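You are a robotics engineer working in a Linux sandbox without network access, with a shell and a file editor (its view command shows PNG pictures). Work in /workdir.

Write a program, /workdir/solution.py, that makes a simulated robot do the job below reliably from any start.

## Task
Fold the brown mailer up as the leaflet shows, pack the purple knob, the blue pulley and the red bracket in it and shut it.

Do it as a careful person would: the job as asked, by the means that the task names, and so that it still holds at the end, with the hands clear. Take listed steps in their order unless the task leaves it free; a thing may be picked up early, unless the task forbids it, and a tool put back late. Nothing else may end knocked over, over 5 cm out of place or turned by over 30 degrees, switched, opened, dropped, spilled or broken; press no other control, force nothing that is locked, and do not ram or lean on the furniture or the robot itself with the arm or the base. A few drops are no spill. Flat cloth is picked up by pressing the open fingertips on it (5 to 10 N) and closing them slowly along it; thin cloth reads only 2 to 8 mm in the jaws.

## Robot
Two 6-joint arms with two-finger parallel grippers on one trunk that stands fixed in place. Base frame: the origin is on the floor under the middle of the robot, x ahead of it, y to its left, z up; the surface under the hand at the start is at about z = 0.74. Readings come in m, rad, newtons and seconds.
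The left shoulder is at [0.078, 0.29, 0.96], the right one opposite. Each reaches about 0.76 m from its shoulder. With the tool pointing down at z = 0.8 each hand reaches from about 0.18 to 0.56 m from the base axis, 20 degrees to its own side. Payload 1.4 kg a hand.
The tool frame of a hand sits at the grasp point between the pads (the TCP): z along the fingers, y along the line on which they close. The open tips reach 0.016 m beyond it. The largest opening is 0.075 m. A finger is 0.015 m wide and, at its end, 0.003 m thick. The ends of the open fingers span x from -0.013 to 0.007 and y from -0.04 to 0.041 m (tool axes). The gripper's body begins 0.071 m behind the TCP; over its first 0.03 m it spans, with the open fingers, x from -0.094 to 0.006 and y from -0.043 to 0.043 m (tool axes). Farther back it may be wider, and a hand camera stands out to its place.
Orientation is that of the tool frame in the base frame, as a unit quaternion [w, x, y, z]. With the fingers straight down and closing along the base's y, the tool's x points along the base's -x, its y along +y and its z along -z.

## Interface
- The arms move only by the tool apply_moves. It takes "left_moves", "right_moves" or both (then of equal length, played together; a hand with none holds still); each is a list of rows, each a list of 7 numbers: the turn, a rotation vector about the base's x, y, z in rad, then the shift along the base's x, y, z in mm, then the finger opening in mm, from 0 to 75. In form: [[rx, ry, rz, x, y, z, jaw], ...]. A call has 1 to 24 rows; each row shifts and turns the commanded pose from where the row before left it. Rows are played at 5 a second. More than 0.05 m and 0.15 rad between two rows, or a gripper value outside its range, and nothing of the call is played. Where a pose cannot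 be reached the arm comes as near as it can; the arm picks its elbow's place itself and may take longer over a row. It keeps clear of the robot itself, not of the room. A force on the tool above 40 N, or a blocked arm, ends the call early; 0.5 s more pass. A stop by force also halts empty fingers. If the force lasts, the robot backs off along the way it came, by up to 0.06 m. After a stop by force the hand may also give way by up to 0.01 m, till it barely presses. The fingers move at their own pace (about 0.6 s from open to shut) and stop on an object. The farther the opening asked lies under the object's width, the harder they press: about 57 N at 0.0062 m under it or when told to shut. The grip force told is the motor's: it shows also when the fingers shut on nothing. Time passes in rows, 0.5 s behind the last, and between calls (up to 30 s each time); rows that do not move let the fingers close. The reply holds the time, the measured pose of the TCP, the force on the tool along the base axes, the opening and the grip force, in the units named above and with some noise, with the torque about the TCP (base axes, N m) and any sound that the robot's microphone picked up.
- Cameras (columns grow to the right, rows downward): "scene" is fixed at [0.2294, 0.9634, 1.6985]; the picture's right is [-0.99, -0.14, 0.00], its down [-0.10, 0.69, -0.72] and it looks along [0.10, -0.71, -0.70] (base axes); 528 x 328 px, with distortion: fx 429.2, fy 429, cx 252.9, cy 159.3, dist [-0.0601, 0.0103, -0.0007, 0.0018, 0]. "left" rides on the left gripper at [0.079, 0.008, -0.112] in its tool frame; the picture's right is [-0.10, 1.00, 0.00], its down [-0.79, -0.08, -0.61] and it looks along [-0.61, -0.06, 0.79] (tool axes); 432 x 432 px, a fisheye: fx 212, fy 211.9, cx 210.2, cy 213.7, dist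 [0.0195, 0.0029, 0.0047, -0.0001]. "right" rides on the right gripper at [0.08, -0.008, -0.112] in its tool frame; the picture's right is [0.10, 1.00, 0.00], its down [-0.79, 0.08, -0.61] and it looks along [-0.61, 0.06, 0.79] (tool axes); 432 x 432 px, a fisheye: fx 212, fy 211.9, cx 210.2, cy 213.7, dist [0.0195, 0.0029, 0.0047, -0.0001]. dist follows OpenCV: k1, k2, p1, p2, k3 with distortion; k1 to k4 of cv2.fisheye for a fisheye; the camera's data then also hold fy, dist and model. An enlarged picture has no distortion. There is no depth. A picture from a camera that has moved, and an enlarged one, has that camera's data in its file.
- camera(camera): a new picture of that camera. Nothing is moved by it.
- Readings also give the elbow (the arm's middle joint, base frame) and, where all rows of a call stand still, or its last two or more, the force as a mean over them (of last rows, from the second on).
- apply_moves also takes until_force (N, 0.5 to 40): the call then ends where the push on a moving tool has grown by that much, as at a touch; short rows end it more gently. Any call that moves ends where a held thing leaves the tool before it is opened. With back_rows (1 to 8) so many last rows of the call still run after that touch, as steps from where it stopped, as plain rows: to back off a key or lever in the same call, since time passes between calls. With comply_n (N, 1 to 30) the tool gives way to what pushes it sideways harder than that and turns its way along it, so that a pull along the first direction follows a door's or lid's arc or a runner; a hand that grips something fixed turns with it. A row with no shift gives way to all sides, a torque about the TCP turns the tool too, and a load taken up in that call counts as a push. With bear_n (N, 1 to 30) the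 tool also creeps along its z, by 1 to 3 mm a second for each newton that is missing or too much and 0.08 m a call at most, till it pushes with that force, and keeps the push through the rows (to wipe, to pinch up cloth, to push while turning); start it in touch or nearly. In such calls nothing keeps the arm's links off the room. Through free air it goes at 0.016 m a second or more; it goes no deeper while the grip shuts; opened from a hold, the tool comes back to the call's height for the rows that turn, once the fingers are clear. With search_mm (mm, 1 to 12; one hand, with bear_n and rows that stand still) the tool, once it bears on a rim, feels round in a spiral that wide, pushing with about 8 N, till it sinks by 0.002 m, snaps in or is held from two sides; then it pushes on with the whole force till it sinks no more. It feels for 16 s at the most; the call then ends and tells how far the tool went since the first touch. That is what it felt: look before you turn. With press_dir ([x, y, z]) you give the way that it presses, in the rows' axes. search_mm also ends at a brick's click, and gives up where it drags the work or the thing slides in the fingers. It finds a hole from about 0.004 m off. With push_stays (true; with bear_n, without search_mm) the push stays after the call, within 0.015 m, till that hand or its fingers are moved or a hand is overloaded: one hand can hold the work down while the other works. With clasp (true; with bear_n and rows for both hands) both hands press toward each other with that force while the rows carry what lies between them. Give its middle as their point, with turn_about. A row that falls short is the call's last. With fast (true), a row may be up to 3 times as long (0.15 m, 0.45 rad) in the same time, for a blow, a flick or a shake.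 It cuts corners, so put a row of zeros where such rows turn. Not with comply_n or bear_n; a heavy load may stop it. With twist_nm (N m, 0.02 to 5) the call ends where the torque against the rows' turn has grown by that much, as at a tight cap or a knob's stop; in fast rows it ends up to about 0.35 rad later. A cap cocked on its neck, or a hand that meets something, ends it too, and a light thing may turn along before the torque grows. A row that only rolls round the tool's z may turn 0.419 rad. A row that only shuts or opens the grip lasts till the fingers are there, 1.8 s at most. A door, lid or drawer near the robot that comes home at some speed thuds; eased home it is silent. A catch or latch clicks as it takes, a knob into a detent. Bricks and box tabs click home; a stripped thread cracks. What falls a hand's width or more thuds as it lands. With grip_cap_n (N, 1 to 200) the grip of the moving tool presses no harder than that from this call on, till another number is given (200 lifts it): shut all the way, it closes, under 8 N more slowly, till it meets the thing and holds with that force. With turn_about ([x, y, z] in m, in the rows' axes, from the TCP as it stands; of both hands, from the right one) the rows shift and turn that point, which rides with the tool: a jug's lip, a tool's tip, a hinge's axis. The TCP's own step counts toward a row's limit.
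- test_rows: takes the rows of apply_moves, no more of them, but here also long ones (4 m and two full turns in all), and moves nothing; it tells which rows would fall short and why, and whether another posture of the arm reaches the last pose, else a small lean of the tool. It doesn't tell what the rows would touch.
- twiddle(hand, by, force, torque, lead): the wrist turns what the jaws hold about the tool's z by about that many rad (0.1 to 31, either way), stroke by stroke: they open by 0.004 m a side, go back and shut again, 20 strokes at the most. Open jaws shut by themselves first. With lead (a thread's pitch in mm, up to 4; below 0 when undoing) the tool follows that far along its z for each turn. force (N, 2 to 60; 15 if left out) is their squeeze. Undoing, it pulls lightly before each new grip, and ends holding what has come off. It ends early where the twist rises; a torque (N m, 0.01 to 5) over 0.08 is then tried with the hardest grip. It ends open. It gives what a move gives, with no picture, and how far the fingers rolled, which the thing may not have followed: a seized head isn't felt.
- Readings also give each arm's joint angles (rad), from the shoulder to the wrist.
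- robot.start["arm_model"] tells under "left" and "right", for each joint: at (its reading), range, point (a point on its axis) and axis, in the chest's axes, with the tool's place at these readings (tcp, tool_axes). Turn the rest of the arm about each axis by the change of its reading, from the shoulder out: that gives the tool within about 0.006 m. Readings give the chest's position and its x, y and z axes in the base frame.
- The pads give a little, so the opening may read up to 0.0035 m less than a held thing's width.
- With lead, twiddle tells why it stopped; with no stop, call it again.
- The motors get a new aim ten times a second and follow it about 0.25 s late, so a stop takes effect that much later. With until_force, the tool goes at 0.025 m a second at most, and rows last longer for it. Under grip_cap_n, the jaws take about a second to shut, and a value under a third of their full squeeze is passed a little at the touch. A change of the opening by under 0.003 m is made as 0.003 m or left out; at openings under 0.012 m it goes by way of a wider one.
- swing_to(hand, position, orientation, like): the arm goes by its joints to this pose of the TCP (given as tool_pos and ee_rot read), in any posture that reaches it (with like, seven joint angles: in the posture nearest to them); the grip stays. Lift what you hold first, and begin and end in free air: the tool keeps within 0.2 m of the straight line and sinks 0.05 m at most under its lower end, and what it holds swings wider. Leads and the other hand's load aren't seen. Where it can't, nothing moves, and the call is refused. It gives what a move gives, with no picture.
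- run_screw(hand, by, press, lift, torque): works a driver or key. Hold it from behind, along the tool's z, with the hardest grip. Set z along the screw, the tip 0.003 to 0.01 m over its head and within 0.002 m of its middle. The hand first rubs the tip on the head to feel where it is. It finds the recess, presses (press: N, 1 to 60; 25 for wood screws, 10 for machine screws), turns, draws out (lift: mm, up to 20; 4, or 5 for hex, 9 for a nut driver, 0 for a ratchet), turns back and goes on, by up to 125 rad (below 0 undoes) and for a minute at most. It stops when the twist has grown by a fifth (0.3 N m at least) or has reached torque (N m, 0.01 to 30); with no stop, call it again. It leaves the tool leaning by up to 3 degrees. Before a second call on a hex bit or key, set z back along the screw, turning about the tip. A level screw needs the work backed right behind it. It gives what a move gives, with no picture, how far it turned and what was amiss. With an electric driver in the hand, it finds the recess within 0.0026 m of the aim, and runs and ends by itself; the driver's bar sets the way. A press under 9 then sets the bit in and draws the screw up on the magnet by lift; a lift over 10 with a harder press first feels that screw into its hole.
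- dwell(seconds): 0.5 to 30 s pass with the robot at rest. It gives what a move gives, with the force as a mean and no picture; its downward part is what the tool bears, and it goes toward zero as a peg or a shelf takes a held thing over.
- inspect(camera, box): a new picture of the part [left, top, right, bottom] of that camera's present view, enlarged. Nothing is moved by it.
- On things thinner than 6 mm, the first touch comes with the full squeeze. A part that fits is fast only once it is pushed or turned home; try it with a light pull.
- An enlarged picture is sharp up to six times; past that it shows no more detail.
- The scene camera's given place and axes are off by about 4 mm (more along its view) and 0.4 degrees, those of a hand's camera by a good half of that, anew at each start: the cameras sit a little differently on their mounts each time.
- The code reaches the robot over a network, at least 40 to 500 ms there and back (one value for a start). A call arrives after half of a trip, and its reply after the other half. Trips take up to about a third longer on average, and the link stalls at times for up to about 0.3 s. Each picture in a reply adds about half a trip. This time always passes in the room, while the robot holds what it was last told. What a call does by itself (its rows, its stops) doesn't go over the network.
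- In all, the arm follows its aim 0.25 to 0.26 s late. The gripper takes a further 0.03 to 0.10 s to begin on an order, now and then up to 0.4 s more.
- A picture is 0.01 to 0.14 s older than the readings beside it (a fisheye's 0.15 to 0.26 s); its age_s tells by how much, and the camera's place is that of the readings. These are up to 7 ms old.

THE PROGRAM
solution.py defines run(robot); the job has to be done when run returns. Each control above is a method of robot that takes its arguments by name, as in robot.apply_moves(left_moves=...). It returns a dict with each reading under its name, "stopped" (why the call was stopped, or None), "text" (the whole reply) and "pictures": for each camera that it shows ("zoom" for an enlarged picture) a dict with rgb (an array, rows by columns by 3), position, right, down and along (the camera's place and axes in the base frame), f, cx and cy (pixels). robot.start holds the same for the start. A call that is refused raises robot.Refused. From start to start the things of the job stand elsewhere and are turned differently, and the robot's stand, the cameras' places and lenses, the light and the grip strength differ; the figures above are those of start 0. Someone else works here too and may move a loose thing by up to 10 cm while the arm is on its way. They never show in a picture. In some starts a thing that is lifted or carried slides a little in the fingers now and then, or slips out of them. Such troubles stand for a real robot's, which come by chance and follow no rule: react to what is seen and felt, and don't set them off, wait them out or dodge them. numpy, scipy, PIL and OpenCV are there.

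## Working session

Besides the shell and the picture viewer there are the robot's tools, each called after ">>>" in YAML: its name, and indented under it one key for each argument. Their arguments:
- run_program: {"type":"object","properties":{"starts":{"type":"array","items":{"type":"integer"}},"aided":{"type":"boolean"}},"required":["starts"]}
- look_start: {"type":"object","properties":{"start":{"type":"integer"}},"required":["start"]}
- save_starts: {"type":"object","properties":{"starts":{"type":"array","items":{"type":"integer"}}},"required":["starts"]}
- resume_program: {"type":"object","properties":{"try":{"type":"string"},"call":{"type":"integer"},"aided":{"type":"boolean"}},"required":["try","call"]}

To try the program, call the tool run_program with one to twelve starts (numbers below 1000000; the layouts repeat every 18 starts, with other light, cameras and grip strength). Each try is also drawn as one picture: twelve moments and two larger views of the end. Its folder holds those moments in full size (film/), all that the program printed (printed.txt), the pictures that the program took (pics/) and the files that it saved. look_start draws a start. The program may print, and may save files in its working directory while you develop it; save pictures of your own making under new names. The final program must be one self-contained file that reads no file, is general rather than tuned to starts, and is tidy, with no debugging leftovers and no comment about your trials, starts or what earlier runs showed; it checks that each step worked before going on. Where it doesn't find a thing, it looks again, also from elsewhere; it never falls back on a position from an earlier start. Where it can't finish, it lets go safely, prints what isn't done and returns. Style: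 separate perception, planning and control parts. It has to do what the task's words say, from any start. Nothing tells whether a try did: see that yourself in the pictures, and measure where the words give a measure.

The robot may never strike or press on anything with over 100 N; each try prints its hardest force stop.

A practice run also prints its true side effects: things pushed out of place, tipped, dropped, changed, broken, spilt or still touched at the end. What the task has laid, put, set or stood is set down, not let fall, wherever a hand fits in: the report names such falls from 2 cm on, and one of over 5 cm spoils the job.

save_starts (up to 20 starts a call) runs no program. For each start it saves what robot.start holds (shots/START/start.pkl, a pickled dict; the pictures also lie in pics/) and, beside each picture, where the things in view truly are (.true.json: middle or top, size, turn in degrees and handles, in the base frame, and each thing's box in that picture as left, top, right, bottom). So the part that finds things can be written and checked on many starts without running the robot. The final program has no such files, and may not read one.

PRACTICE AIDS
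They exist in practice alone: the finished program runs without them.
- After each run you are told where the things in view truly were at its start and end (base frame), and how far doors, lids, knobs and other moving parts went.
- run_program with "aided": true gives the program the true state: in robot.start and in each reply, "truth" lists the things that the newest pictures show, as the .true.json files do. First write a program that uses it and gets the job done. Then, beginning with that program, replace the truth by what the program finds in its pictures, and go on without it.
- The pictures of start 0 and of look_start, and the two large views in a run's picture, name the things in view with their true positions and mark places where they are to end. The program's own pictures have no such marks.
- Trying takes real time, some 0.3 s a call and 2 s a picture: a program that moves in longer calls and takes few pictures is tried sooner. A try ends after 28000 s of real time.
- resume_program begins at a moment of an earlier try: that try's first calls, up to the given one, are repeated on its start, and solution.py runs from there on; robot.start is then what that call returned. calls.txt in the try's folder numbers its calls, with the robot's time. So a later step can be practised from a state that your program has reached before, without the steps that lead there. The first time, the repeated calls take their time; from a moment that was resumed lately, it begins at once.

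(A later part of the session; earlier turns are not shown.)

```bash
cd /workdir; cmp solution.py dev/candidate_100.py && echo "solution = candidate_100"; diff dev/candidate_100.py prog.py | head -70
```

```text
solution = candidate_100
1449a1450
> ALONG_FRONT = viewing((-66, 260, 260), (-66, 0, 60))
2344a2346,2378
>     def part_at_front(self):
>         """The place in the box of a part that has slid to the front wall, or None."""
>         bench = self.bench
>         bench.move({hand: [bench.reach(hand).pose(ALONG_FRONT, hand.aim.jaw, step=40)] for hand in bench.hands}, wait=1)
>         pictures = [bench.driver.picture(hand) for hand in bench.hands]
>         for part in PARTS:
>             seen = find_part(pictures, part, HALF_HIDDEN, bench.box.pose[:3, 3], 110)
>             if seen is not None:
>                 hull = transform(inverse(bench.box.pose) @ seen, part.hull)
>                 if hull[:, 0].min() < 8 - BACK_U and hull[:, 0].mean() > -BACK_U:
>                     return hull.mean(0)
>         return None
> 
>     def draw_back(self, place):
>         """Presses the fingertips on a part's top and draws it toward the middle of the floor."""
>         hand = self.bench.hands[int(place[1] < 0)]
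>         u, v, reach = max(place[0], -36), min(abs(place[1]), 60), self.bench.reach(hand)
>         steep, leaning = square_attitude(-90, -8, 22), square_attitude(-90, -16, 22)
>         way_in = [reach.tip((-70, 150, 110), leaning), reach.tip((-48, v, 82), leaning), reach.tip((u, v, 45), leaning, step=14)]
>         drawing = [reach.tip((u, v, PART_HEIGHT), steep, step=6), reach.tip((u, v, PART_HEIGHT), steep, push=down(5)),
>                    reach.tip((-12, v, PART_HEIGHT), leaning, push=(2, 0, -5), step=4), reach.tip((-14, v, 36), leaning, step=8)]
>         self.bench.move({hand: way_in + drawing + way_in[::-1]})
> 
>     def clear_front(self):
>         """The tuck flap has to go down along the front wall as far as the floor."""
>         for _ in range(4):
>             place = self.part_at_front()
>             if place is not None:
>                 self.draw_back(place)
>             self.bench.look_out(self.bench.hands)
>             if place is None:
>                 return
> 
2395a2430
>         is_home = hand.tip_error()[2] < 0
2397a2433,2434
>         if not is_home:
>             raise Setback("the lid does not go all the way down")
2404a2442
>             self.clear_front()
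```

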